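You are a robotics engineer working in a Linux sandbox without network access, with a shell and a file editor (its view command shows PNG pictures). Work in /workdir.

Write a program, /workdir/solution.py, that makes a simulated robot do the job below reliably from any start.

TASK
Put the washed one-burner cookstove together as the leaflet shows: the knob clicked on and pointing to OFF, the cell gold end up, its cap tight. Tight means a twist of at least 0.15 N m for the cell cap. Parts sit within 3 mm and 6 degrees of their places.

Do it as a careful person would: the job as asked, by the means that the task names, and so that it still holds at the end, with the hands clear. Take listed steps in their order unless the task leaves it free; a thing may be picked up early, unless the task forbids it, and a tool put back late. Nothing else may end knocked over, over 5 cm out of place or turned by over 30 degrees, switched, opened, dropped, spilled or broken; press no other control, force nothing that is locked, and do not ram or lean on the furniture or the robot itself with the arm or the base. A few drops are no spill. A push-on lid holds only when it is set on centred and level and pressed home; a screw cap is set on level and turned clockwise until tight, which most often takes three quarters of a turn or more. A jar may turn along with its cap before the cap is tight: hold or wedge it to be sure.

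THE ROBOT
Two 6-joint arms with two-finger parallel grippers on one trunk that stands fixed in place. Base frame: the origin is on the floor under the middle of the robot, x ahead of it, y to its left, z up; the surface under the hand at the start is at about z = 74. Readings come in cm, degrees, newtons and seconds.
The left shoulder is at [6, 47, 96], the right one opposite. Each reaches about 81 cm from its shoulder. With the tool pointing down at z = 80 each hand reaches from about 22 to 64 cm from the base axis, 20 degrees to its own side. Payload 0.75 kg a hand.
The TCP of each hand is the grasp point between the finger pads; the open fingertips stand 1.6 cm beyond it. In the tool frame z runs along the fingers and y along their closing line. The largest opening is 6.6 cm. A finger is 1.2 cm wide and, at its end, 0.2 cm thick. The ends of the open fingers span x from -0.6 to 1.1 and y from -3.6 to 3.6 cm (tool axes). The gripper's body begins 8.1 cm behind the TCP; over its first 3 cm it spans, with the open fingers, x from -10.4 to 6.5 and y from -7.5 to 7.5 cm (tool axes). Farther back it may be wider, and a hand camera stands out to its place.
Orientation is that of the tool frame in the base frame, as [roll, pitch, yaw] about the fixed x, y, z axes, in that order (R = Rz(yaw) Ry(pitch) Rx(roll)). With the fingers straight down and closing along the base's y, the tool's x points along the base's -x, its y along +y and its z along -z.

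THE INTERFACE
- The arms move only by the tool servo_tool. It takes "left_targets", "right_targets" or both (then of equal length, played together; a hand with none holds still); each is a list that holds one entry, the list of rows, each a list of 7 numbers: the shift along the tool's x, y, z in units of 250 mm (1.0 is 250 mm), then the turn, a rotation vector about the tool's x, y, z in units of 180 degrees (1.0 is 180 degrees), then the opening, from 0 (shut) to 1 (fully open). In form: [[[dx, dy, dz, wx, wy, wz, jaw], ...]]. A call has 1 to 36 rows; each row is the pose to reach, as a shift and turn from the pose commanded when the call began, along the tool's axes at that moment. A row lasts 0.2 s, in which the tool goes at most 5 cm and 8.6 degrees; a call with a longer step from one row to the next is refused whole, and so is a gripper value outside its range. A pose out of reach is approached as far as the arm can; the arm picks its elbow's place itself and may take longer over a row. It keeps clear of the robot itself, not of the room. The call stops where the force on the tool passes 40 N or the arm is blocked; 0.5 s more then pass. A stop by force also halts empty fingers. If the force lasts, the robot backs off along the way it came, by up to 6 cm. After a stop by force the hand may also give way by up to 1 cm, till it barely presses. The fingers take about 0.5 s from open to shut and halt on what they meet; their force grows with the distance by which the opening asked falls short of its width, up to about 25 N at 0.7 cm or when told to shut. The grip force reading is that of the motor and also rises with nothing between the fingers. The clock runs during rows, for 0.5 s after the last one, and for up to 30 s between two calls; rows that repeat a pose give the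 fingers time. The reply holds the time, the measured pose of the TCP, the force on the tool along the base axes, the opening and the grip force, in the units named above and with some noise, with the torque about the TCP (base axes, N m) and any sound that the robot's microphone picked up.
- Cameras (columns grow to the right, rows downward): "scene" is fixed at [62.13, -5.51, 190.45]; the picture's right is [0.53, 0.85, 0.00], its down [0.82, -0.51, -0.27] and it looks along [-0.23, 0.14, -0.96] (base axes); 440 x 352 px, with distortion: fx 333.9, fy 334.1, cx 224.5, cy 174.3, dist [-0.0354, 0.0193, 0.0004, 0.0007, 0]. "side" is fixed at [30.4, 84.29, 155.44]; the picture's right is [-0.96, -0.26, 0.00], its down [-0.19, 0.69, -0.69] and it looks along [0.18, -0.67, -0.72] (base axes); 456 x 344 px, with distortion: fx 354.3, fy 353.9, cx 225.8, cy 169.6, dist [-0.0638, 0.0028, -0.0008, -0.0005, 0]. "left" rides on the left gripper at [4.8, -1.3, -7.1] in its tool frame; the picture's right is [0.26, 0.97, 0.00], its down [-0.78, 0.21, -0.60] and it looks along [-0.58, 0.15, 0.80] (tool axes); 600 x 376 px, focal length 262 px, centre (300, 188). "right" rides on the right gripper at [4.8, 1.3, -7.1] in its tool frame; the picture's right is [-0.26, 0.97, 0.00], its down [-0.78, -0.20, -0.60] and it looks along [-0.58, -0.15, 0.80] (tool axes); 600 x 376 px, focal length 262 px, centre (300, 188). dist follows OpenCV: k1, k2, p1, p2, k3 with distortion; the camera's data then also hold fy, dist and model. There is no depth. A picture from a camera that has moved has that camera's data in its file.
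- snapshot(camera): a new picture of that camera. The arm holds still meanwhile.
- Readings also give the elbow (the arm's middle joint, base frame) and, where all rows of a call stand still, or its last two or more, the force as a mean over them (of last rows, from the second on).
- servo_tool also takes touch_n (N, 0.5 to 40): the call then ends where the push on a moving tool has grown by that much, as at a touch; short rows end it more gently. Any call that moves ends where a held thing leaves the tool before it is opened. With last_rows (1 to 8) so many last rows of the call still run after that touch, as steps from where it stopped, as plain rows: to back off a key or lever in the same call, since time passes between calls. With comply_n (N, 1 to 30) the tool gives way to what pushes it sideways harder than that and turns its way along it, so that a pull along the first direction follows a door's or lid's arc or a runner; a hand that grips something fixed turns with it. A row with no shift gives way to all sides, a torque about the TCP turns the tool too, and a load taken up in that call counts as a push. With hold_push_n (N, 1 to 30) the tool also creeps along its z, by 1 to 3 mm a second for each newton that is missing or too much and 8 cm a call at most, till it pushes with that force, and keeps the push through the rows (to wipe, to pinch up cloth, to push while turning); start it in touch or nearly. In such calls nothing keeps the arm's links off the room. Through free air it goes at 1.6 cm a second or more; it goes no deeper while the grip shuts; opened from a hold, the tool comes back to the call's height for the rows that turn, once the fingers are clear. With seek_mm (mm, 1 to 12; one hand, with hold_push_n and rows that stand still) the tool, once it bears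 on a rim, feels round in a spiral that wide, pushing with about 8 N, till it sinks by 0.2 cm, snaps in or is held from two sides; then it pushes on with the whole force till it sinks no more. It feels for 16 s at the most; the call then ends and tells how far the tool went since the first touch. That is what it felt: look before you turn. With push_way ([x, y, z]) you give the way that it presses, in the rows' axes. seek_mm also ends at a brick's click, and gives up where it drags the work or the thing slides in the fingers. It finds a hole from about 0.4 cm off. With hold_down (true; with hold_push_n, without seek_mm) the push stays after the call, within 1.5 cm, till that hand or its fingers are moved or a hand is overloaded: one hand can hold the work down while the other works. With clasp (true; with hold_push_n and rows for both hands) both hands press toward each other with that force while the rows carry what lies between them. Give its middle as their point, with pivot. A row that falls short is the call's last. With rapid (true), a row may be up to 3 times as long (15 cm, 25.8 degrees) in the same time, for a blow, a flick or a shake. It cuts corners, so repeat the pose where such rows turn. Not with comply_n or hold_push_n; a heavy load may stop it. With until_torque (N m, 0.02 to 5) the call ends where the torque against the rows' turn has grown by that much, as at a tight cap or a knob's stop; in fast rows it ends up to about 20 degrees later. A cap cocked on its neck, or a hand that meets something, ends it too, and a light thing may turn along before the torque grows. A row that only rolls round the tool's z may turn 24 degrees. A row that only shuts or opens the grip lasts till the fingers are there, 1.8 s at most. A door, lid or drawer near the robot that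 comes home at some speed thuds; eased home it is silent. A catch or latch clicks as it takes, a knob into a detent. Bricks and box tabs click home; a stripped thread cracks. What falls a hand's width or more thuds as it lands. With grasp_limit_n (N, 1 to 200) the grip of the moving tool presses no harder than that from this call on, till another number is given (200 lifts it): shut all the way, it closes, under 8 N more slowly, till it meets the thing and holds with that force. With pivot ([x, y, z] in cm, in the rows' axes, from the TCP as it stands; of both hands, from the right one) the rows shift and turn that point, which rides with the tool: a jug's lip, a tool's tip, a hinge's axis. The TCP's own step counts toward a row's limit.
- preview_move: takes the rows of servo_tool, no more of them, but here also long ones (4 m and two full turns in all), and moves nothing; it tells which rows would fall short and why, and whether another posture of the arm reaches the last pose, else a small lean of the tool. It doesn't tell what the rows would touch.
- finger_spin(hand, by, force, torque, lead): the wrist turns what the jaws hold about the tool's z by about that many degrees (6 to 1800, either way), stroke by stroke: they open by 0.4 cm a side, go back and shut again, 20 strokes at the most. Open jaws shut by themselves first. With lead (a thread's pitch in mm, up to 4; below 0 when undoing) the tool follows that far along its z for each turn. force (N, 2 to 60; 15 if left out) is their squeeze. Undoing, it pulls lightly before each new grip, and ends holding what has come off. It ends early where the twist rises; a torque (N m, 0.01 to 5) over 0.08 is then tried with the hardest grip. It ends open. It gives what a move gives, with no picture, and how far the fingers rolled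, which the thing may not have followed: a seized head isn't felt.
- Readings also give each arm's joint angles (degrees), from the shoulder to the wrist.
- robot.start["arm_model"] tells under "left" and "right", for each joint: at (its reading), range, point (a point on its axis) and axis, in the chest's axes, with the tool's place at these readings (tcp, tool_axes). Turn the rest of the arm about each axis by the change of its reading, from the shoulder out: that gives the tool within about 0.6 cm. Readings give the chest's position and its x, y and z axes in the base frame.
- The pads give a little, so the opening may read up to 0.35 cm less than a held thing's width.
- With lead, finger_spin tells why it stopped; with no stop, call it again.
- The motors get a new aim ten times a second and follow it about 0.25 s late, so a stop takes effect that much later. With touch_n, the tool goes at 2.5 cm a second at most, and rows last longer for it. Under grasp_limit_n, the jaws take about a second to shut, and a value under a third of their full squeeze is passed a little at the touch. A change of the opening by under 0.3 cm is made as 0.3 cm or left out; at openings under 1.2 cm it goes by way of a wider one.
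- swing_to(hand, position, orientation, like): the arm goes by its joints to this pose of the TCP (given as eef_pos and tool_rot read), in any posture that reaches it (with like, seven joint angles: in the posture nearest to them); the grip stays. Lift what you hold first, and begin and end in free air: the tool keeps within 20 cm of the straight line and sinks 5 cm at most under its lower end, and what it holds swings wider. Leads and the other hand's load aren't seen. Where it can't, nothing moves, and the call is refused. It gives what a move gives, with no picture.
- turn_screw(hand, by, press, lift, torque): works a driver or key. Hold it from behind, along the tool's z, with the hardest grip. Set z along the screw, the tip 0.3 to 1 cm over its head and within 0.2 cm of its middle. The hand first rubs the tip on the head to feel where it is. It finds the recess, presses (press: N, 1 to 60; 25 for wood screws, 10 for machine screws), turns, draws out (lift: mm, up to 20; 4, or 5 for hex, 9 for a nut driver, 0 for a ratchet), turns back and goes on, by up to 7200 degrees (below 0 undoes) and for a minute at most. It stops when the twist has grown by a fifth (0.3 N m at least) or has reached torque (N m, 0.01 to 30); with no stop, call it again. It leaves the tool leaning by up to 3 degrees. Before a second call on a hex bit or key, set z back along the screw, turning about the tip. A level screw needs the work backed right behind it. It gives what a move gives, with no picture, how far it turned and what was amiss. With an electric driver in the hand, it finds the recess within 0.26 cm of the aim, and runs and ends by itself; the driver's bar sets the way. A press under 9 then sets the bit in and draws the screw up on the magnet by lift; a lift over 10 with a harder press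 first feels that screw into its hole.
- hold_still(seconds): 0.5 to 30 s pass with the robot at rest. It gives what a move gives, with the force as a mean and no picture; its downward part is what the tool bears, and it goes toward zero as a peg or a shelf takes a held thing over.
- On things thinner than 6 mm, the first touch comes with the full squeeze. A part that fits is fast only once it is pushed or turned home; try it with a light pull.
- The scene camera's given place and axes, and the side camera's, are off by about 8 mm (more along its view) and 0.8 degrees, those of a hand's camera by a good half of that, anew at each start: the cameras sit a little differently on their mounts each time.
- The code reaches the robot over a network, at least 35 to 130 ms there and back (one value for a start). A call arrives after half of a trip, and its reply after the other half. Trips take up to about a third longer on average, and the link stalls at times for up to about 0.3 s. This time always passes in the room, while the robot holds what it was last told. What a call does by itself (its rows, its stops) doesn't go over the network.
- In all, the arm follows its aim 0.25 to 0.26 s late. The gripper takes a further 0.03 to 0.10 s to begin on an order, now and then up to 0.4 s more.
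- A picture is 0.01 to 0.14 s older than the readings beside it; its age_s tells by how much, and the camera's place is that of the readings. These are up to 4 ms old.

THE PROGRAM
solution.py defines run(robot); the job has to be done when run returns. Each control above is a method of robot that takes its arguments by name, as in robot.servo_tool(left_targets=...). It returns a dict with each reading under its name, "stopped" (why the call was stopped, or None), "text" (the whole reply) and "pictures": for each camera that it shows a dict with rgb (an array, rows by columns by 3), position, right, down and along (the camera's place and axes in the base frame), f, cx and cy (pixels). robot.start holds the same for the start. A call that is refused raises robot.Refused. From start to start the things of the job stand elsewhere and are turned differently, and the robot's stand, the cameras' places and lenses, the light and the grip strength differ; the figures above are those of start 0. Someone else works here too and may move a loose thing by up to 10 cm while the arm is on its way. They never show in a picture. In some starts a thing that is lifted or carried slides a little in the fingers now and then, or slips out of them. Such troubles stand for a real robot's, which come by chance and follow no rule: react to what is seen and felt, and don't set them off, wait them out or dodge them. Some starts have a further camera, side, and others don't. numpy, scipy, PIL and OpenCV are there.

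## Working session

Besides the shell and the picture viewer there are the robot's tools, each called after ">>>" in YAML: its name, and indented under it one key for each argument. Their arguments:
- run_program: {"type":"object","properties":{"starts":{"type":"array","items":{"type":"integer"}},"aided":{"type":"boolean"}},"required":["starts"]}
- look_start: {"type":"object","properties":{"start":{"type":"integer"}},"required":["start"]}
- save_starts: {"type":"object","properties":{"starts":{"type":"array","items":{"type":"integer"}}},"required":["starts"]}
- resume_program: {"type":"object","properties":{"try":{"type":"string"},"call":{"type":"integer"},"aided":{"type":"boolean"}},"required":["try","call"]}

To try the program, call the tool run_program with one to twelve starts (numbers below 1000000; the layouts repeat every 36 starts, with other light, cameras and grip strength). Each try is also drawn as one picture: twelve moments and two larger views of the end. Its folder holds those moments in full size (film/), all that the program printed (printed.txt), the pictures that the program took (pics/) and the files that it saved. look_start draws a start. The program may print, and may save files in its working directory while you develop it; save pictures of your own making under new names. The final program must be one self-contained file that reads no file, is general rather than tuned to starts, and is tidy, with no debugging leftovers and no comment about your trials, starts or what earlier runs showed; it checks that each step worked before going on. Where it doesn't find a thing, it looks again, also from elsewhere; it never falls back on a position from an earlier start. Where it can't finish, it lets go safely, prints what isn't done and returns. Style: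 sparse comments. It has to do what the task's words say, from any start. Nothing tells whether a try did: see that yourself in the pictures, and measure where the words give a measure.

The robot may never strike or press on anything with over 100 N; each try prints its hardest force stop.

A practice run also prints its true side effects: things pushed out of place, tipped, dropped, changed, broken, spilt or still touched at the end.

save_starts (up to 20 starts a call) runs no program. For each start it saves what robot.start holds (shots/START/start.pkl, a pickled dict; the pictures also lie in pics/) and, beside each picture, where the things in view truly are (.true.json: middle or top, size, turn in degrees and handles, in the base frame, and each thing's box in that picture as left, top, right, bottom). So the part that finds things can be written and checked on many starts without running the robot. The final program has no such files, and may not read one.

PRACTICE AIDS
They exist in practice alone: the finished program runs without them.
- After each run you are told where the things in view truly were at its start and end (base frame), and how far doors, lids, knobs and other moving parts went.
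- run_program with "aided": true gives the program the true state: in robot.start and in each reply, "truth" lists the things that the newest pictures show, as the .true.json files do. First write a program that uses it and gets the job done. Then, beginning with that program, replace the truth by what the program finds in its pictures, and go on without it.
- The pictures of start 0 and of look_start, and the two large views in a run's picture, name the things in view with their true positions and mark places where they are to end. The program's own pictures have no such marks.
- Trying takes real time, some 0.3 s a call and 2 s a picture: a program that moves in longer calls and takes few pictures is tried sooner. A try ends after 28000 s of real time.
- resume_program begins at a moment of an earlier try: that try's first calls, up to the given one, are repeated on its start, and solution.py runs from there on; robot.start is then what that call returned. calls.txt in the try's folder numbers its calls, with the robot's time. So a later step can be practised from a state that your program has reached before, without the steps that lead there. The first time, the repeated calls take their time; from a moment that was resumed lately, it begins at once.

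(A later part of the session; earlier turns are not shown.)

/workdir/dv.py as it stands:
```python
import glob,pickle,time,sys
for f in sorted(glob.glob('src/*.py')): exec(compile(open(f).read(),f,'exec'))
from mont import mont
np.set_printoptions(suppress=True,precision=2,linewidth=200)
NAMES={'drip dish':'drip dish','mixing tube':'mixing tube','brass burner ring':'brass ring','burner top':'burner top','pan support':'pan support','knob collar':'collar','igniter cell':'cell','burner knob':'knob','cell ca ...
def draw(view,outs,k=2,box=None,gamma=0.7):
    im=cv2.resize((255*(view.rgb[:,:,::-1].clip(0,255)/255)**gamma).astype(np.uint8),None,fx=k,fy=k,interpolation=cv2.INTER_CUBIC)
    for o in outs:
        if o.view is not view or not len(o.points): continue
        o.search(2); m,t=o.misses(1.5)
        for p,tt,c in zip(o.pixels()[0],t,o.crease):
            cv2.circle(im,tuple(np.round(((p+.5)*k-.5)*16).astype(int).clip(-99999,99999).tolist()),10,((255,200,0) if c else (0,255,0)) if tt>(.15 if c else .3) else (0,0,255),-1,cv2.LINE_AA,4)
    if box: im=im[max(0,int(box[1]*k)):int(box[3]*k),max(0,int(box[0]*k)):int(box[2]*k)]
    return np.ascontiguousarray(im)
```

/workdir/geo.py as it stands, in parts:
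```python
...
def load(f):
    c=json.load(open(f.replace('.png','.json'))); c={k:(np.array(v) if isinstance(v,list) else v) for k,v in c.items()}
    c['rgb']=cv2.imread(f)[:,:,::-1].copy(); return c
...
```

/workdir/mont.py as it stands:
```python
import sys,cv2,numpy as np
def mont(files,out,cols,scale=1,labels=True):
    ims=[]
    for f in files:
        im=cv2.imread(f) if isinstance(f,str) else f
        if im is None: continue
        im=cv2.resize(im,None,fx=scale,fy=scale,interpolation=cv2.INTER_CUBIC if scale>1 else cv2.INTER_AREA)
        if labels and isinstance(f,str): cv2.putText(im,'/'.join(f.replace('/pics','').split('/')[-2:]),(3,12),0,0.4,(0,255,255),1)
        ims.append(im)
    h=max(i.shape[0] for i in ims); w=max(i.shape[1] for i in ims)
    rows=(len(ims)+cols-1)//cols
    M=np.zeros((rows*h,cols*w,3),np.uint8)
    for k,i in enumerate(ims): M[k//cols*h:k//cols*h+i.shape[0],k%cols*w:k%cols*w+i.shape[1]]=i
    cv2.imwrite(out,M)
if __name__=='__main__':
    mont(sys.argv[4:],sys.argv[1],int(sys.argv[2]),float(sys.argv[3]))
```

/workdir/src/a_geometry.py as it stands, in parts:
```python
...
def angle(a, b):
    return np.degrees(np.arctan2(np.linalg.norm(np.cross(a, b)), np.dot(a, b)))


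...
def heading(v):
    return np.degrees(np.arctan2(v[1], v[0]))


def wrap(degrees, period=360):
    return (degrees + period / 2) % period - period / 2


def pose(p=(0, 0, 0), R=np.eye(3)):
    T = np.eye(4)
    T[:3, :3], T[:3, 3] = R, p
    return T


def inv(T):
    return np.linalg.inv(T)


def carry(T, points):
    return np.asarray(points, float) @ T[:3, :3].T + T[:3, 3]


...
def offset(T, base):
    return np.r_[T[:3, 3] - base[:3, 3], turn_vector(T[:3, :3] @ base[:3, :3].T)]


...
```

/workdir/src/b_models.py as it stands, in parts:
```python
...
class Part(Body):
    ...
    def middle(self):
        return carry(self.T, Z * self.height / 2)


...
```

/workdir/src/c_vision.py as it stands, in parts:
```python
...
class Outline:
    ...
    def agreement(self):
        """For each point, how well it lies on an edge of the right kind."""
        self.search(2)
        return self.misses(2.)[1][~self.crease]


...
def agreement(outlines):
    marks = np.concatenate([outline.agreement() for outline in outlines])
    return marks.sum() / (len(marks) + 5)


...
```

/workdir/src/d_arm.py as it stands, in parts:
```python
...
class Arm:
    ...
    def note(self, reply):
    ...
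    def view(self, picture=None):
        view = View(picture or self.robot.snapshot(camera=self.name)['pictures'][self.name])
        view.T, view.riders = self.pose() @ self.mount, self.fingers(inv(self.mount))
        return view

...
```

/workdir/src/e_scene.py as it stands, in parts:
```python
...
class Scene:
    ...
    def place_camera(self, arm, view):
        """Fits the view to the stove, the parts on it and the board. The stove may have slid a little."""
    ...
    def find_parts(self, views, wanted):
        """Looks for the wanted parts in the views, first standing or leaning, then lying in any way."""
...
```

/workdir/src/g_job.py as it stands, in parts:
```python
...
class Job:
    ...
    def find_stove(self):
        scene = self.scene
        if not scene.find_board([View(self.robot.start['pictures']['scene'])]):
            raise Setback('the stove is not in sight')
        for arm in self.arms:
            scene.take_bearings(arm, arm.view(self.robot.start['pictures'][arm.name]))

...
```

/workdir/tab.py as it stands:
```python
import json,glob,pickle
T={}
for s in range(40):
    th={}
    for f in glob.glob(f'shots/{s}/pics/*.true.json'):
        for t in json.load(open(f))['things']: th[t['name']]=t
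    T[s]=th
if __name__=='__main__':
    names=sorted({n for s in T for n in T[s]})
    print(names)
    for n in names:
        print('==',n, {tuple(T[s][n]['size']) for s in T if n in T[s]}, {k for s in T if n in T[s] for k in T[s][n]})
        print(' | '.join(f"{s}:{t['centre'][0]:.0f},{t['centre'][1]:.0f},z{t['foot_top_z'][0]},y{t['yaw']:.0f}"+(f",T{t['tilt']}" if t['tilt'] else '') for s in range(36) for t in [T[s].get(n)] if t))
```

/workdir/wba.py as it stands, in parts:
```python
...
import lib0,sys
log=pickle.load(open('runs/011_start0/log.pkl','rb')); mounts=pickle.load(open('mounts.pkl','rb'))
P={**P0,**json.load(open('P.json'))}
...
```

>>> run_program:
  starts: [5,14]
  aided: true

```text
start 5: the program ran to its end; ended at 52 s after 34 calls; force stops 0; side effects: none; picture: runs/014_start5/film.png
truly, at the start (base frame, cm): drip dish middle [56.2, -29.2, 76.0], turned 72.0 degrees; mixing tube middle [34.0, 22.5, 78.1], turned -90.0 degrees; brass burner ring middle [31.0, 33.5, 76.2], turned 95.0 degrees; burner top middle [30.2, 44.9, 75.6], turned 44.0 degrees; pan support middle [49.5, 32.6, 78.7], turned 86.0 degrees; knob collar middle [38.5, -17.0, 76.3], turned -90.0 degrees; igniter cell middle [30.3, -19.4, 77.7], turned -70.0 degrees; burner knob middle [29.0, -26.5, 76.6], turned -175.0 degrees; cell cap middle [32.0, -40.0, 75.8], turned -98.0 degrees; one-burner stove body middle [46.2, 1.8, 79.9], turned -90.0 degrees; burner parts board middle [45.0, 3.0, 75.7], turned -90.0 degrees
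truly, at the end (base frame, cm): drip dish middle [56.2, -29.2, 76.0], turned 72.0 degrees; mixing tube middle [34.0, 22.5, 78.1], turned -90.0 degrees; brass burner ring middle [31.0, 33.5, 76.2], turned 95.0 degrees; burner top middle [30.2, 44.9, 75.6], turned 44.0 degrees; pan support middle [49.5, 32.6, 78.7], turned 86.0 degrees; knob collar middle [38.5, -17.0, 76.3], turned -90.0 degrees; igniter cell middle [30.3, -19.4, 77.7], turned -70.0 degrees; burner knob middle [29.0, -26.5, 76.6], turned -175.0 degrees; cell cap middle [32.0, -40.0, 75.8], turned -98.0 degrees

start 14: the program ran to its end; ended at 52 s after 34 calls; force stops 0; side effects: none; picture: runs/014_start14/film.png
truly, at the start (base frame, cm): drip dish middle [56.7, -25.0, 76.0], turned 113.0 degrees; mixing tube middle [31.8, 47.3, 76.9], turned 166.0 degrees; brass burner ring middle [31.8, 30.4, 76.2], turned -57.0 degrees; burner top middle [45.0, 45.2, 75.1], turned -106.0 degrees; pan support middle [48.1, 28.4, 78.7], turned 167.0 degrees; knob collar middle [38.5, -17.0, 76.3], turned -90.0 degrees; igniter cell middle [37.1, -40.8, 75.3], turned -177.0 degrees; burner knob middle [48.4, -39.5, 76.1], turned -94.0 degrees; cell cap middle [28.8, -36.1, 76.4], turned -91.0 degrees; one-burner stove body middle [46.2, 1.8, 79.9], turned -90.0 degrees; burner parts board middle [45.0, 3.0, 75.7], turned -90.0 degrees
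truly, at the end (base frame, cm): drip dish middle [56.7, -25.0, 76.0], turned 113.0 degrees; mixing tube middle [31.8, 47.3, 76.9], turned 166.0 degrees; brass burner ring middle [31.8, 30.4, 76.2], turned -57.0 degrees; burner top middle [45.0, 45.2, 75.1], turned -106.0 degrees; pan support middle [48.1, 28.4, 78.7], turned 167.0 degrees; knob collar middle [38.5, -17.0, 76.3], turned -90.0 degrees; igniter cell middle [37.1, -40.8, 75.3], turned -177.0 degrees; burner knob middle [48.4, -39.5, 76.1], turned -94.0 degrees; cell cap middle [28.8, -36.1, 76.4], turned -91.0 degrees; roti box handle middle [42.5, -79.5, 76.1], turned -90.0 degrees
```

```bash
cd /workdir && cat > h5.py <<'E'
from dv import *
from tab import T as TR
import re
def replay(d,verbose=False):
    start,log=pickle.load(open(d+'/log.pkl','rb'))[:2]
    class R: pass
    R.start=start; job=Job(R); job.find_stove(); sc=job.scene; views=[]; ims=[]
    s=int(d.split('start')[-1])%36; tr={NAMES[k]:v for k,v in TR[s].items()}; W=pose((*tr['board']['centre'][:2],75.2))@inv(sc.board.T)
    for name,r,pic in [l[:3] for l in log[:10]]:
        a=job.arms[name=='right']; a.note(r); v=a.view(pic); T0=a.pose(); outs=sc.place_camera(a,v); views.append(v)
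        if verbose: print(name,a.q.round(),round(agreement(outs),2),offset(a.pose(),T0),offset(W@a.pose(),a.read)); ims.append(draw(v,outs,1))
    if verbose:
        for a in job.arms: print(a.error)
        mont(ims,'v/a.png',3)
    return job,views,tr,W
if __name__=='__main__':
  for d in sys.argv[2:]:
    job,views,tr,W=replay(d,sys.argv[1]=='v'); sc=job.scene
    t=time.time(); sc.find_parts(views,sc.parts); print(d,round(time.time()-t))
    for p in sc.parts:
        g=[sorted([round(q,2) for q,T,pp in gs if pp is p],reverse=True)[:3] for gs in sc.guesses]
        print('  ',p.name,None if p.T is None else (carry(W,p.middle())-tr[p.name]['centre'],round(angle(p.T[:3,2],Z)),tr[p.name]['tilt'],round(wrap(heading((W@p.T)[:3,0])-tr[p.name]['yaw'],p.period)) if p.period else ''),[list(map(float,x)) for x in g if x])
E
python3 h5.py v runs/014_start14 runs/014_start5
```

```text
left [-56.  30.  67.  -3.  93. -17.] 0.72 [ 0.02  0.03 -0.    0.11  0.21  0.09] [-0.22 -0.27 -0.18 -0.51 -0.51 -1.94]
left [-45.   4. 107.  -8.  78. -44.] 0.77 [-0.19  0.    0.24 -0.46 -0.02 -0.02] [-0.25 -0.2   0.09 -0.68 -0.85 -2.04]
left [-26.  19.  87.   7.  83.  41.] 0.85 [ 0.14  0.09  0.07 -0.06 -0.33  0.02] [-0.04 -0.15  0.06 -0.31 -0.32 -2.22]
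left [-7. 10. 99. -0. 82.  1.] 0.67 [ 0.05 -0.04  0.02 -0.09 -0.21  0.04] [-0.03 -0.1   0.05 -0.27 -0.96 -2.08]
left [ -8. -23. 135.  10.  72.  67.] 0.73 [-0.02  0.11  0.2   0.23 -0.28  0.1 ] [-0.08  0.04  0.39  0.11 -0.32 -2.22]
right [ 60.  41.  48.   0. 100.  19.] 0.74 [-0.08 -0.24  0.07  0.98  0.04 -0.18] [-0.16 -0.22  0.25  1.69  2.52 -2.16]
right [51. 11. 99.  5. 78. 48.] 0.7 [-0.14 -0.05  0.17  0.42  0.48  0.03] [-0.43 -0.07  0.49  2.04  2.21 -2.89]
right [ 33.  26.  76.  -9.  87. -38.] 0.83 [ 0.06  0.07 -0.09  0.03 -0.6  -0.01] [-0.3  -0.11  0.05  2.39  1.3  -2.56]
right [16. 11. 97. -2. 82.  4.] 0.69 [-0.03  0.03 -0.02  0.04  0.07  0.07] [-0.26  0.06  0.19  2.7   0.68 -2.86]
right [ 22. -18. 130. -12.  73. -56.] 0.72 [ 0.03  0.02 -0.01 -0.    0.04 -0.12] [-0.44  0.17  0.05  2.44  0.88 -3.1 ]
[-0.52 -0.88  0.58  0.21 -0.19  1.11  0.39  0.62  0.11  0.52 -1.33  0.77  0.03 -0.13 -0.07  0.1   0.04 -0.12]
[ 0.72 -1.18  0.33 -0.22  0.14  0.59 -0.4  -0.05  0.26  2.86 -0.39  0.49  0.01  0.04 -0.01  0.03 -0.01  0.08]
runs/014_start14 51
   drip dish (array([-0.03, -0.01,  0.16]), 0, 0, '') [[0.79, 0.76, 0.73]]
   mixing tube (array([-0.03,  0.14, -0.01]), 0, 0, '') [[0.52, 0.13, 0.12], [0.52, 0.17, 0.13], [0.52, 0.28, 0.24]]
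   brass ring (array([-0.04,  0.01, -0.03]), 0, 0, '') [[0.61, 0.2], [0.61, 0.22], [0.61, 0.23]]
   burner top (array([0.03, 0.16, 0.48]), 162, 12, '') [[0.61, 0.59, 0.33], [0.62, 0.45, 0.31], [0.63, 0.44, 0.43]]
   pan support (array([ 0.04, -0.03,  0.02]), 0, 0, 0) [[0.85, 0.12, 0.12]]
   collar (array([-0.13,  0.05,  0.1 ]), 1, 0, '') [[0.69], [0.69]]
   knob (array([-0.1 , -0.06,  0.17]), 24, 24, 2) [[0.38, 0.36, 0.32], [0.65, 0.38, 0.16], [0.63, 0.55, 0.37]]
   cell (array([-0.07, -0.1 ,  0.03]), 92, 90, '') [[0.17], [0.29], [0.76]]
   cap (array([-0.13, -0.07,  0.  ]), 0, 0, '') [[0.75, 0.49, 0.29]]
left [-55.  29.  69.  -5.  91. -17.] 0.78 [ 0.04  0.02 -0.03  0.81  0.62 -0.04] [ 0.25  0.23 -0.08  2.2  -0.97 -3.02]
left [-43.   2. 109.  -9.  76. -44.] 0.69 [ 0.12  0.13  0.2  -0.12  0.01 -0.21] [ 0.15  0.42  0.07  1.95 -0.52 -3.85]
left [-25.  19.  86.   4.  82.  41.] 0.82 [ 0.15 -0.16  0.03 -0.28 -0.03  0.1 ] [ 0.15  0.19  0.18  2.64  0.43 -3.26]
left [ -5.   9. 100.  -2.  80.   2.] 0.75 [ 0.06 -0.02  0.    0.03 -0.14  0.03] [ 0.02  0.23  0.14  2.03  1.04 -3.51]
left [ -6. -23. 134.   8.  70.  68.] 0.68 [-0.04 -0.04  0.03  0.1  -0.06  0.07] [ 0.05  0.36  0.32  2.73  1.31 -3.43]
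right [60. 29. 70.  3. 83. 25.] 0.87 [ 0.05  0.   -0.25 -0.77  0.33 -0.14] [-0.08  0.35 -0.48 -0.43 -3.61  5.79]
right [48. 11. 96. 12. 81. 51.] 0.74 [-0.02 -0.08  0.03  0.5  -0.19 -0.08] [-0.09  0.09 -0.46 -0.45 -3.74  5.96]
right [ 31.  27.  73.  -3.  91. -33.] 0.79 [ 0.2   0.07  0.17 -0.64 -0.57  0.25] [ 0.1   0.15 -0.06 -1.79 -2.3   6.18]
right [13. 14. 93.  4. 85.  9.] 0.7 [ 0.08  0.08  0.06  0.22 -0.21 -0.01] [-0.03 -0.14 -0.22 -1.85 -2.51  6.27]
right [ 21. -18. 129.  -6.  75. -51.] 0.83 [-0.02  0.01  0.02 -0.04 -0.46 -0.17] [ 0.15 -0.26  0.06 -2.24 -1.92  6.69]
[ 0.59  0.18  0.26  0.21  0.26  1.22 -0.79  0.29  0.    2.59  0.83  0.77 -0.03 -0.02 -0.05 -0.01  0.01 -0.09]
[-0.33  0.7   0.2  -0.27 -0.1  -2.33  1.    0.03  0.59 -3.74 -2.06 -1.94 -0.   -0.08 -0.05 -0.04 -0.07  0.16]
runs/014_start5 10
   drip dish (array([-0.02, -0.01,  0.15]), 0, 0, '') [[0.89, 0.88, 0.33]]
   mixing tube (array([-0.04, -0.01,  0.02]), 0, 0, '') [[0.77, 0.13, 0.09]]
   brass ring (array([-0.08,  0.04,  0.1 ]), 0, 0, '') [[0.76]]
   burner top (array([-0.02,  0.12,  0.11]), 49, 49, '') [[0.59, 0.53, 0.45], [0.76, 0.56, 0.45]]
   pan support (array([0.02, 0.02, 0.06]), 0, 0, 0) [[0.92, 0.17, 0.16]]
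   collar (array([-0.07, -0.02, -0.03]), 0, 0, '') [[0.73]]
   knob (array([-0.11, -0.03,  0.1 ]), 0, 0, -1) [[0.86, 0.29, 0.27]]
   cell (array([-0.06,  0.03,  0.06]), 1, 0, '') [[0.7]]
   cap (array([-0.07, -0.02,  0.01]), 20, 19, '') [[0.68, 0.49, 0.4], [0.69, 0.49, 0.46]]
```

View /workdir/v/a.png

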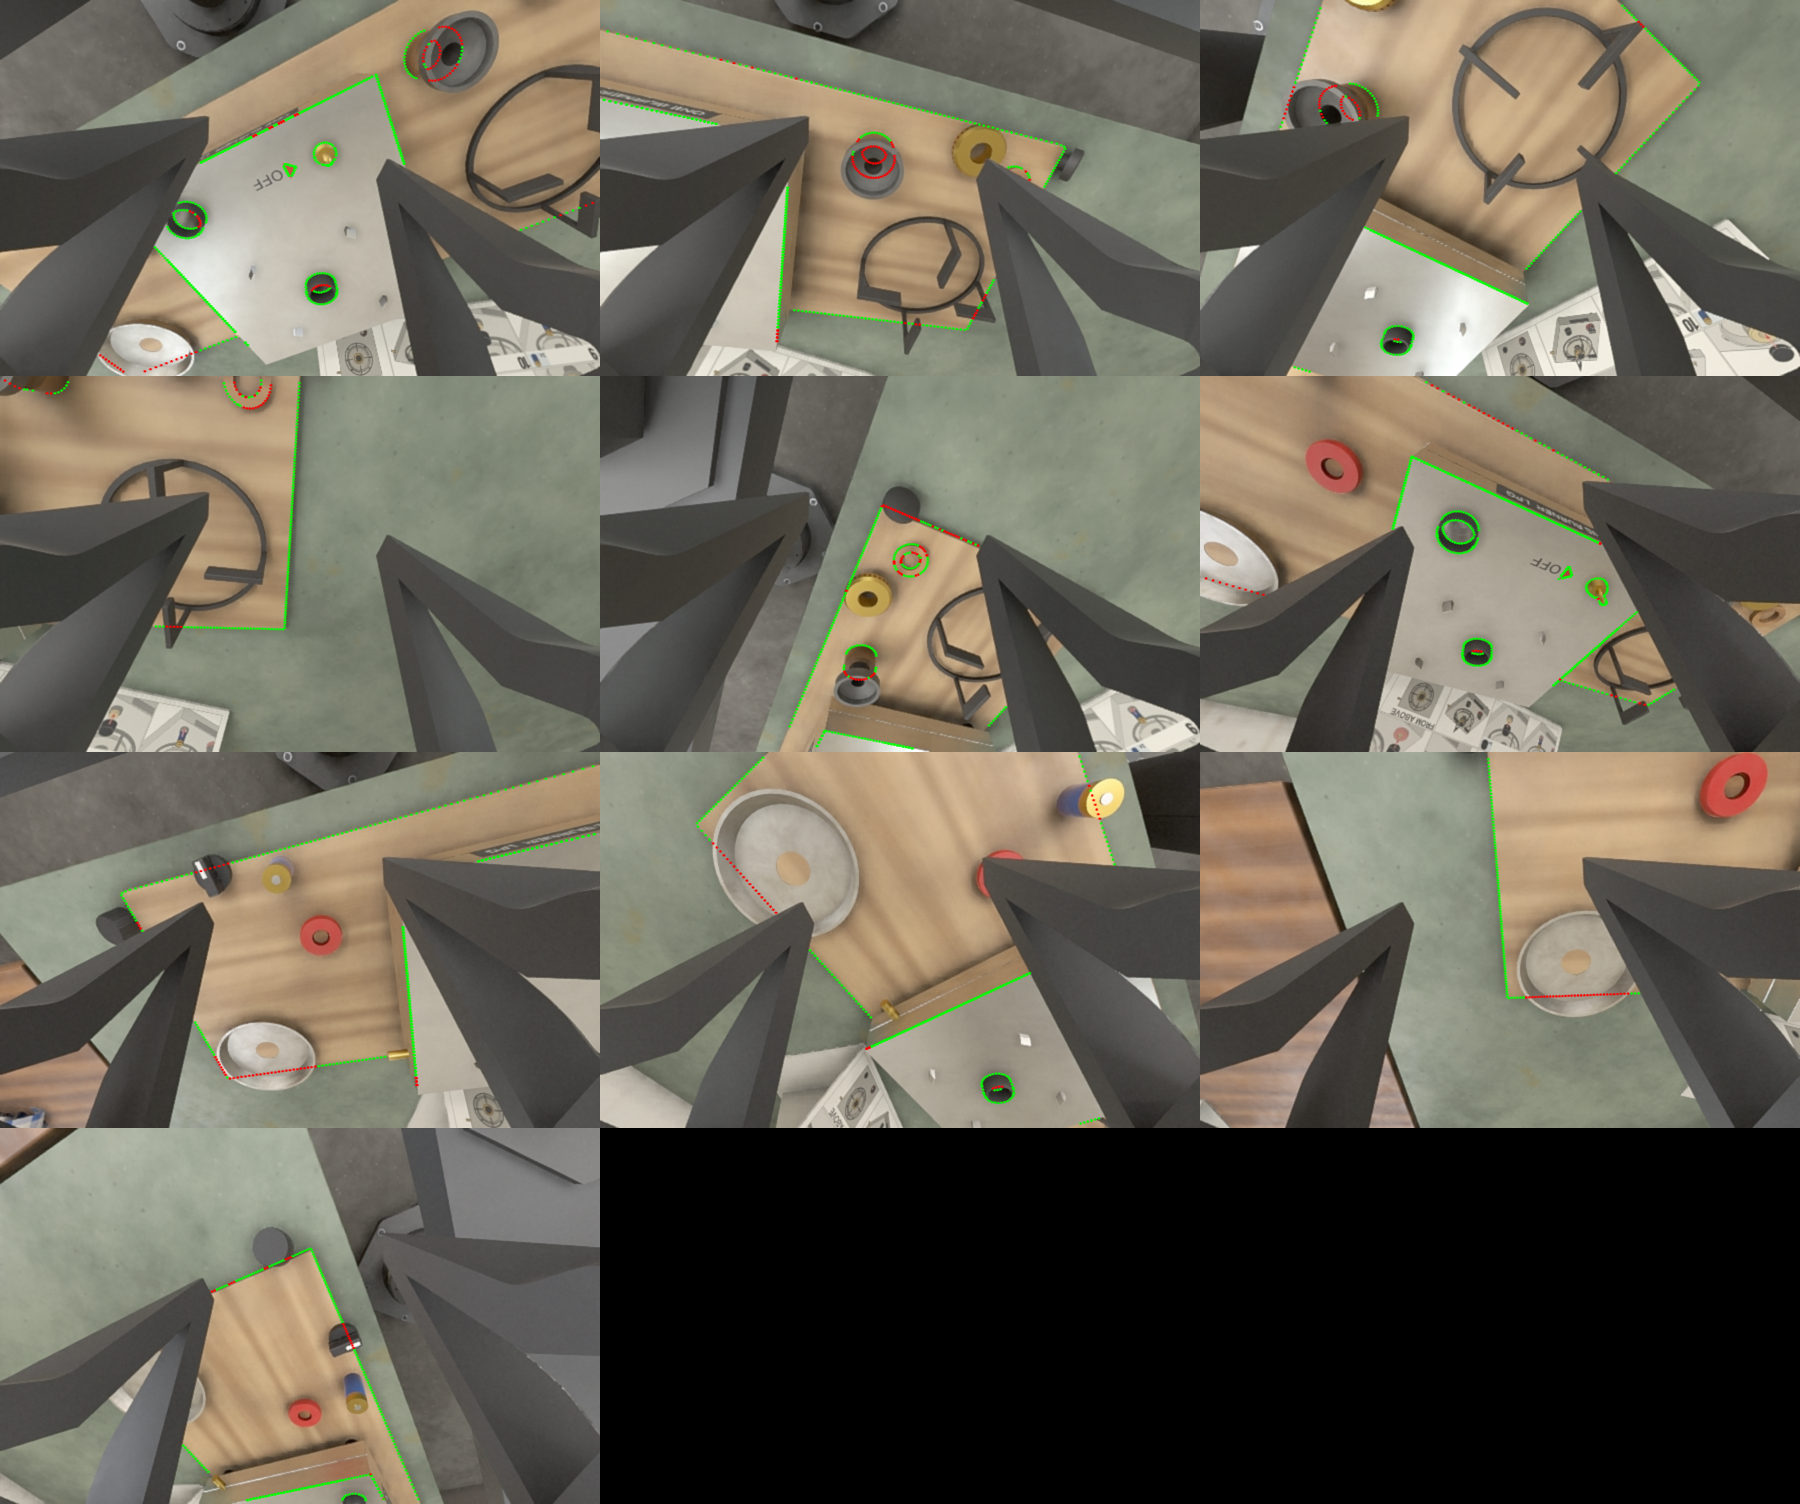

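```bash
cd /workdir && ls && wc -l src/*.py && cat src/a_geometry.py src/b_models.py
```

```text
P.json
an1.py
ba.py
dev0.py
dev_survey.py
dv.py
fing.py
geo.py
h1.py
h2.py
h3.py
h4.py
h5.py
kin.py
lib0.py
mont.py
mounts.pkl
par.py
pics
runs
shots
solution.py
src
start0
t1.py
t2.py
tab.py
v
wba.pkl
wba.py
wba2.pkl
wba2.py
wba3.pkl
wba3.py
  210 src/a_geometry.py
   97 src/b_models.py
  175 src/c_vision.py
  193 src/d_arm.py
  183 src/e_scene.py
  164 src/f_plan.py
   53 src/g_job.py
 1075 total
"""Puts the one-burner cookstove together. Lengths are in cm, angles in degrees unless a name says otherwise."""
import itertools

import cv2
import numpy as np
from scipy.spatial import ConvexHull
from scipy.spatial.transform import Rotation

# ---------------------------------------------------------------- poses

X, Y, Z = np.eye(3)


def unit(v):
    return v / (np.linalg.norm(v, axis=-1, keepdims=True) + 1e-12)


def turn(axis, degrees):
    return cv2.Rodrigues(np.radians(degrees) * np.asarray(axis, float))[0]


def turn_vector(R):
    return Rotation.from_matrix(R).as_rotvec(degrees=True)


def angle(a, b):
    return np.degrees(np.arctan2(np.linalg.norm(np.cross(a, b)), np.dot(a, b)))


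def turn_onto(a, b):
    axis = np.cross(a, b)
    return turn(unit(axis) if np.linalg.norm(axis) > 1e-9 else X, angle(a, b))


def heading(v):
    return np.degrees(np.arctan2(v[1], v[0]))


def wrap(degrees, period=360):
    return (degrees + period / 2) % period - period / 2


def pose(p=(0, 0, 0), R=np.eye(3)):
    T = np.eye(4)
    T[:3, :3], T[:3, 3] = R, p
    return T


def inv(T):
    return np.linalg.inv(T)


def carry(T, points):
    return np.asarray(points, float) @ T[:3, :3].T + T[:3, 3]


def nudged(T, step):
    """T shifted by step[:3] and turned about its own origin by step[3:], both in the outer axes."""
    return pose(T[:3, 3] + step[:3], turn(step[3:], 1) @ T[:3, :3])


def offset(T, base):
    return np.r_[T[:3, 3] - base[:3, 3], turn_vector(T[:3, :3] @ base[:3, :3].T)]


def turned_about(T, point, R):
    return pose(point - R @ point, R) @ T


def raised(T, height):
    return pose(height * Z) @ T


# ---------------------------------------------------------------- solids

class Lathe:
    """A solid of revolution about a vertical axis; the profile is a closed polygon of (radius, height)."""

    def __init__(self, material, profile, at=(0, 0), marked=True):
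        self.material, self.marked = material, marked
        self.at = np.array([*at, 0.])
        self.a = np.array(profile, float)
        self.d = np.roll(self.a, -1, 0) - self.a
        low, high = self.a[:, 1].min(), self.a[:, 1].max()
        self.middle = self.at + Z * (low + high) / 2
        self.bound = np.hypot(self.a[:, 0].max(), (high - low) / 2)
        self.corners = np.vstack([self.circle(r, z, 24)[0] for r, z in self.a])

    def circle(self, r, z, count):
        t = (np.arange(count) + .5) * 2 * np.pi / count
        out = np.c_[np.cos(t), np.sin(t), 0 * t]
        return self.at + r * out + z * Z, np.cross(Z, out)

    def distance(self, points):
        p = points - self.at
        r, z = np.hypot(p[:, :1], p[:, 1:2]) - self.a[:, 0], p[:, 2:] - self.a[:, 1]
        dr, dz = self.d.T
        t = np.clip((r * dr + z * dz) / (dr * dr + dz * dz), 0, 1)
        gap = np.hypot(r - t * dr, z - t * dz)[:, 2 * self.a[:, 0] + dr > 0].min(1)
        crossings = ((z < 0) != (z < dz)) & ((r * dz < z * dr) == (dz > 0))
        return np.where(crossings.sum(1) % 2, -gap, gap)

    def hit(self, eye, rays):
        o = eye - self.at
        A, B, C = (rays[:, :2] ** 2).sum(1)[:, None], (rays[:, :2] @ o[:2])[:, None], o[:2] @ o[:2]
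        (r0, z0), (dr, dz), rise = self.a.T, self.d.T, rays[:, 2:]
        flat = np.abs(dz) < 1e-6
        with np.errstate(all='ignore'):
            slope = dr / np.where(flat, 1, dz)
            r, g = r0 + slope * (o[2] - z0), slope * rise
            a, b = A - g * g, B - r * g
            root = np.sqrt(b * b - a * (C - r * r))
            best = np.full(len(rays), np.inf)
            for t in ((-b - root) / a, (-b + root) / a):
                t = np.where(flat, (z0 - o[2]) / rise, t)
                along = np.where(flat, (np.sqrt(A * t * t + 2 * B * t + C) - r0) / dr, (o[2] + t * rise - z0) / dz)
                best = np.minimum(best, np.where((along >= 0) & (along <= 1) & (t > 0), t, np.inf).min(1))
        return best

    def edges(self, eye, pitch):
        spacing = pitch * np.linalg.norm(eye - self.middle)
        found = [self.circle(r, z, int(np.clip(6.3 * r / spacing, 10, 140))) for r, z in self.a if r > 0]
        o = eye - self.at
        for (r, z), (dr, dz) in zip(self.a, self.d):
            if abs(dz) < 1e-6 or r + dr / 2 <= 0:
                continue
            cosine = (r + dr / dz * (o[2] - z)) / (np.hypot(o[0], o[1]) + 1e-9)
            if abs(cosine) < 1:
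                for t in np.arctan2(o[1], o[0]) + np.arccos(cosine) * np.array([-1, 1]):
                    out = np.array([np.cos(t), np.sin(t), 0])
                    found.append(dotted(self.at + r * out + z * Z, dr * out + dz * Z, eye, pitch))
        return found


class Hull:
    """A convex solid given by its corners."""

    def __init__(self, material, corners, marked=True):
        self.material, self.marked = material, marked
        self.corners = np.array(corners, float)
        self.middle = self.corners.mean(0)
        self.bound = np.linalg.norm(self.corners - self.middle, axis=1).max()
        hull = ConvexHull(self.corners)
        self.planes = np.unique(hull.equations.round(7), axis=0)
        self.lines = [self.corners[np.delete(hull.simplices[i], k)]
                      for i, beside in enumerate(hull.neighbors) for k, j in enumerate(beside)
                      if i < j and hull.equations[i, :3] @ hull.equations[j, :3] < .97]

    def distance(self, points):
        return (points @ self.planes[:, :3].T + self.planes[:, 3]).max(1)

    def hit(self, eye, rays):
        closing = rays @ self.planes[:, :3].T + 1e-12
        t = -(self.planes[:, :3] @ eye + self.planes[:, 3]) / closing
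        enter, leave = np.where(closing < 0, t, 0).max(1), np.where(closing > 0, t, np.inf).min(1)
        return np.where((enter < leave) & (enter > 0), enter, np.inf)

    def edges(self, eye, pitch):
        return [dotted(a, b - a, eye, pitch) for a, b in self.lines]


def dotted(start, span, eye, pitch):
    """Points and tangents along a line, about pitch radians apart as seen from the eye."""
    way = unit(span)
    foot = start + way * ((eye - start) @ way)
    away = np.linalg.norm(eye - foot)
    first, last = (np.arctan2((p - foot) @ way, away) for p in (start, start + span))
    count = int(np.clip(round((last - first) / pitch), 1, 110))
    t = first + (np.arange(count)[:, None] + .5) / count * (last - first)
    return foot + away * np.tan(t) * way, np.tile(way, (count, 1))


def block(material, xs, ys, zs, yaw=0, marked=True):
    return Hull(material, np.array(list(itertools.product(xs, ys, zs))) @ turn(Z, yaw).T, marked)


def tube(material, inner, outer, low, high, **more):
    return Lathe(material, [(inner, low), (outer, low), (outer, high), (inner, high)], **more)


class Body:
    """A rigid thing: its solids and its pose."""

    def __init__(self, name, solids, T=None):
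        self.name, self.solids, self.T = name, solids, T
        self.corners = np.vstack([s.corners for s in solids])

    def distance(self, points, within=3.):
        local, gap = carry(inv(self.T), points), np.full(len(points), within)
        for solid in self.solids:
            near = np.linalg.norm(local - solid.middle, axis=1) < solid.bound + within
            if near.any():
                gap[near] = np.minimum(gap[near], solid.distance(local[near]))
        return gap


def cast(bodies, eye, rays):
    """For each ray: the distance to, the material of and the number of the first body that it meets."""
    depth, material, owner = np.full(len(rays), np.inf), np.zeros(len(rays), int), np.full(len(rays), -1)
    for k, body in enumerate(bodies):
        o, d = carry(inv(body.T), eye), rays @ body.T[:3, :3]
        for solid in body.solids:
            to = solid.middle - o
            near = np.flatnonzero(to @ to - np.maximum(d @ to, 0) ** 2 < solid.bound ** 2)
            if len(near):
                t = solid.hit(o, d[near])
                first = t < depth[near]
                near = near[first]
                depth[near], material[near], owner[near] = t[first], solid.material, k
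    return depth, material, owner


# ---------------------------------------------------------------- what things look like

OTHER, DARK, STEEL, MIRROR, WOOD, STAIN, BENCH, BRASS, RED, BLUE, WHITE = range(11)
TONE, SPREAD = np.hsplit(np.array([
    (4.85, .02, .06, .55, .060, .080),
    (4.0, .02, .04, .38, .035, .045),
    (5.0, .025, .055, .25, .015, .022),
    (4.7, .08, .13, .35, .040, .050),
    (4.9, .09, .145, .25, .020, .025),
    (4.45, .135, .185, .35, .025, .030),
    (4.75, -.015, .055, .28, .012, .018),
    (4.7, .11, .29, .35, .035, .055),
    (4.6, .40, .23, .30, .080, .050),
    (4.4, -.06, -.20, .40, .050, .090),
    (5.45, .01, .03, .15, .015, .025)]), 2)

BENCH_Z, BOARD_THICKNESS, STOVE_HEIGHT = 74., 1.2, 7.
WELL, SPINDLE = (-14, -7.5), (-14, 6.5)
OFF = -90

# The stove's origin is on its top under the burner, the board's in the middle of its top, a part's under its middle.
STOVE = [
    block(STEEL, (-18, 10), (-12.5, 12.5), (-.02, 0)),
    block(MIRROR, (-18, 10), (-12.5, 12.5), (-6, -.02), marked=False),
    block(BRASS, (5.5, 7.5), (-15, -12.5), (-4, -2.5), marked=False),
    Lathe(DARK, [(1.27, 0), (1.68, 0), (1.68, 1.07), (1.555, 1.37), (1.34, 1.37), (1.27, 1.07)]),
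    Lathe(DARK, [(1.35, 0), (1.64, 0), (1.64, .97), (1.58, 1.17), (1.53, 1.17), (1.35, .97)], WELL),
    Lathe(BRASS, [(0, 0), (.94, 0), (.94, .34), (.79, .79), (.29, .79), (.29, 2.15), (.22, 2.35), (0, 2.35)], SPINDLE),
    Hull(RED, [(SPINDLE[0] + x, SPINDLE[1] - y, z) for x, y in ((0, 2.79), (.85, 3.7), (-.85, 3.7)) for z in (0, .02)]),
    *(block(STEEL, (7.5, 8), (-.4, .4), (0, .9), yaw, marked=False) for yaw in range(45, 360, 90))]
STOVE_ON_BOARD = pose((5.15, 0, STOVE_HEIGHT))
BOARD = [
    block(WOOD, (-16.5, 16.5), (-41, 41), (-BOARD_THICKNESS, 0)),
    tube(STAIN, 1.37, 2.2, 0, 2.2, at=(-11, 19.5)),
    tube(STAIN, 1.2, 2., 0, .6, at=(-11, 36.5)),
    tube(WOOD, 0, 1.5, 0, .65, at=(-6.5, -20), marked=False)]
WORKBENCH = [block(BENCH, (-22, 55), (-54, 100), (-6, -BOARD_THICKNESS), marked=False)]
LEAFLET = [Hull(OTHER, [(x, y, z) for x, z in ((21, -1.2), (30, 27), (46, -1.2)) for y in (-24, 24)], marked=False)]
ROBOT_STAND = [block(OTHER, (-20, 18), (-62, 62), (76, 85), marked=False)]


class Part(Body):
    """A loose part, with its seat on the stove, how deep it goes into that, and where the fingers take it."""

    def __init__(self, name, solids, patch, seat, depth, width, tips, period=0, yaw=0):
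        super().__init__(name, solids)
        self.seat, self.depth = pose(seat, turn(Z, yaw)), depth
        self.width, self.tips, self.period = width, tips, period
        self.material, self.patch = solids[0].material, patch
        self.radius, self.height = np.hypot(*self.corners[:, :2].T).max(), self.corners[:, 2].max()
        self.fitted = False

    def middle(self):
        return carry(self.T, Z * self.height / 2)


def parts_in_order():
    prongs = [block(DARK, radii, (-.27, .27), heights, yaw) for yaw in range(0, 360, 90)
              for radii, heights in (((8.32, 8.86), (.63, 5.32)), ((3.66, 8.86), (5.32, 6.95)))]
    return [
        Part('drip dish', [Lathe(STEEL, [(1.82, 0), (6.2, 0), (7.28, 1.72), (6.97, 1.72), (6.05, .15), (1.82, .15)])],
             patch=(2.2, 6.5, .8), seat=(0, 0, 0), depth=1.4, width=.25, tips=.55),
        Part('mixing tube', [Lathe(DARK, [(.8, 0), (1.2, 0), (1.2, 3.35), (2.9, 4.6), (2.9, 5.8), (2.46, 5.8),
                                          (2.46, 5.04), (.8, 3.93)])],
             patch=(0, 2.4, 4.6), seat=(0, 0, -2), depth=3.4, width=5.8, tips=4.5),
        Part('brass ring', [Lathe(BRASS, [(1.1, 0), (2.2, 0), (2.2, .6), (2.89, .6), (2.9, 1.56), (2.6, 1.95),
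                                          (1.2, 1.95)])],
             patch=(1.2, 2.6, 1.3), seat=(0, 0, 3.2), depth=.6, width=5.8, tips=.7),
        Part('burner top', [Lathe(DARK, [(0, 0), (.95, 0), (.95, .77), (2, .77), (2, 1.67), (0, 1.9)])],
             patch=(0, 1.7, 1.2), seat=(0, 0, 4.4), depth=.75, width=4., tips=.85),
        Part('pan support', [tube(DARK, 8.22, 8.78, 0, .63), *prongs],
             patch=(8.25, 8.75, .4), seat=(0, 0, 0), depth=.9, width=.54, tips=5.2, period=90),
        Part('collar', [tube(RED, 1.02, 2.39, 0, .92)],
             patch=(1.1, 2.2, 1), seat=(*SPINDLE, 0), depth=.8, width=4.8, tips=.2),
        Part('knob', [tube(DARK, 0, 1.9, 0, 1), block(DARK, (-1.86, 1.86), (-.57, .57), (1, 2.82)),
                      block(WHITE, (.09, 1.73), (-.22, .22), (2.82, 2.84))],
             patch=(0, 1.6, 1.2), seat=(*SPINDLE, 1), depth=1.4, width=1.14, tips=1.15, period=360, yaw=OFF),
        Part('cell', [tube(BLUE, 0, 1.29, 0, 3.67), tube(BRASS, 0, 1.29, 3.67, 4.78), tube(MIRROR, 0, .4, 4.78, 5)],
             patch=(0, 1.2, 1.6), seat=(*WELL, -3), depth=4.2, width=2.6, tips=3.6),
        Part('cap', [Lathe(DARK, [(0, 0), (1.98, 0), (1.86, 2.36), (0, 2.36)])],
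             patch=(0, 1.7, 1.3), seat=(*WELL, 0), depth=1.2, width=4., tips=.7)]


def finger(side):
    """One finger, with its pad at the origin."""
    def hull(sections, **more):
        return Hull(DARK, [(x, side * y, z) for z, xs, ys in sections for x in xs for y in ys], **more)
    return [hull([(1.585, (-.176, .818), (.004, .171)), (-4.5, (-2.342, 2.037), (.595, 2.844))]),
            hull([(-3.4, (-1.9, 1.85), (.5, 2.3)), (-5, (-2.6, 3.3), (.6, 3)), (-6.5, (-2.6, 3.3), (.6, 3))],
                 marked=False)]


FINGERS = {side: finger(side) for side in (1, -1)}
TIP = np.array([.32, 0, 1.585])
OPENING = 6.6
```

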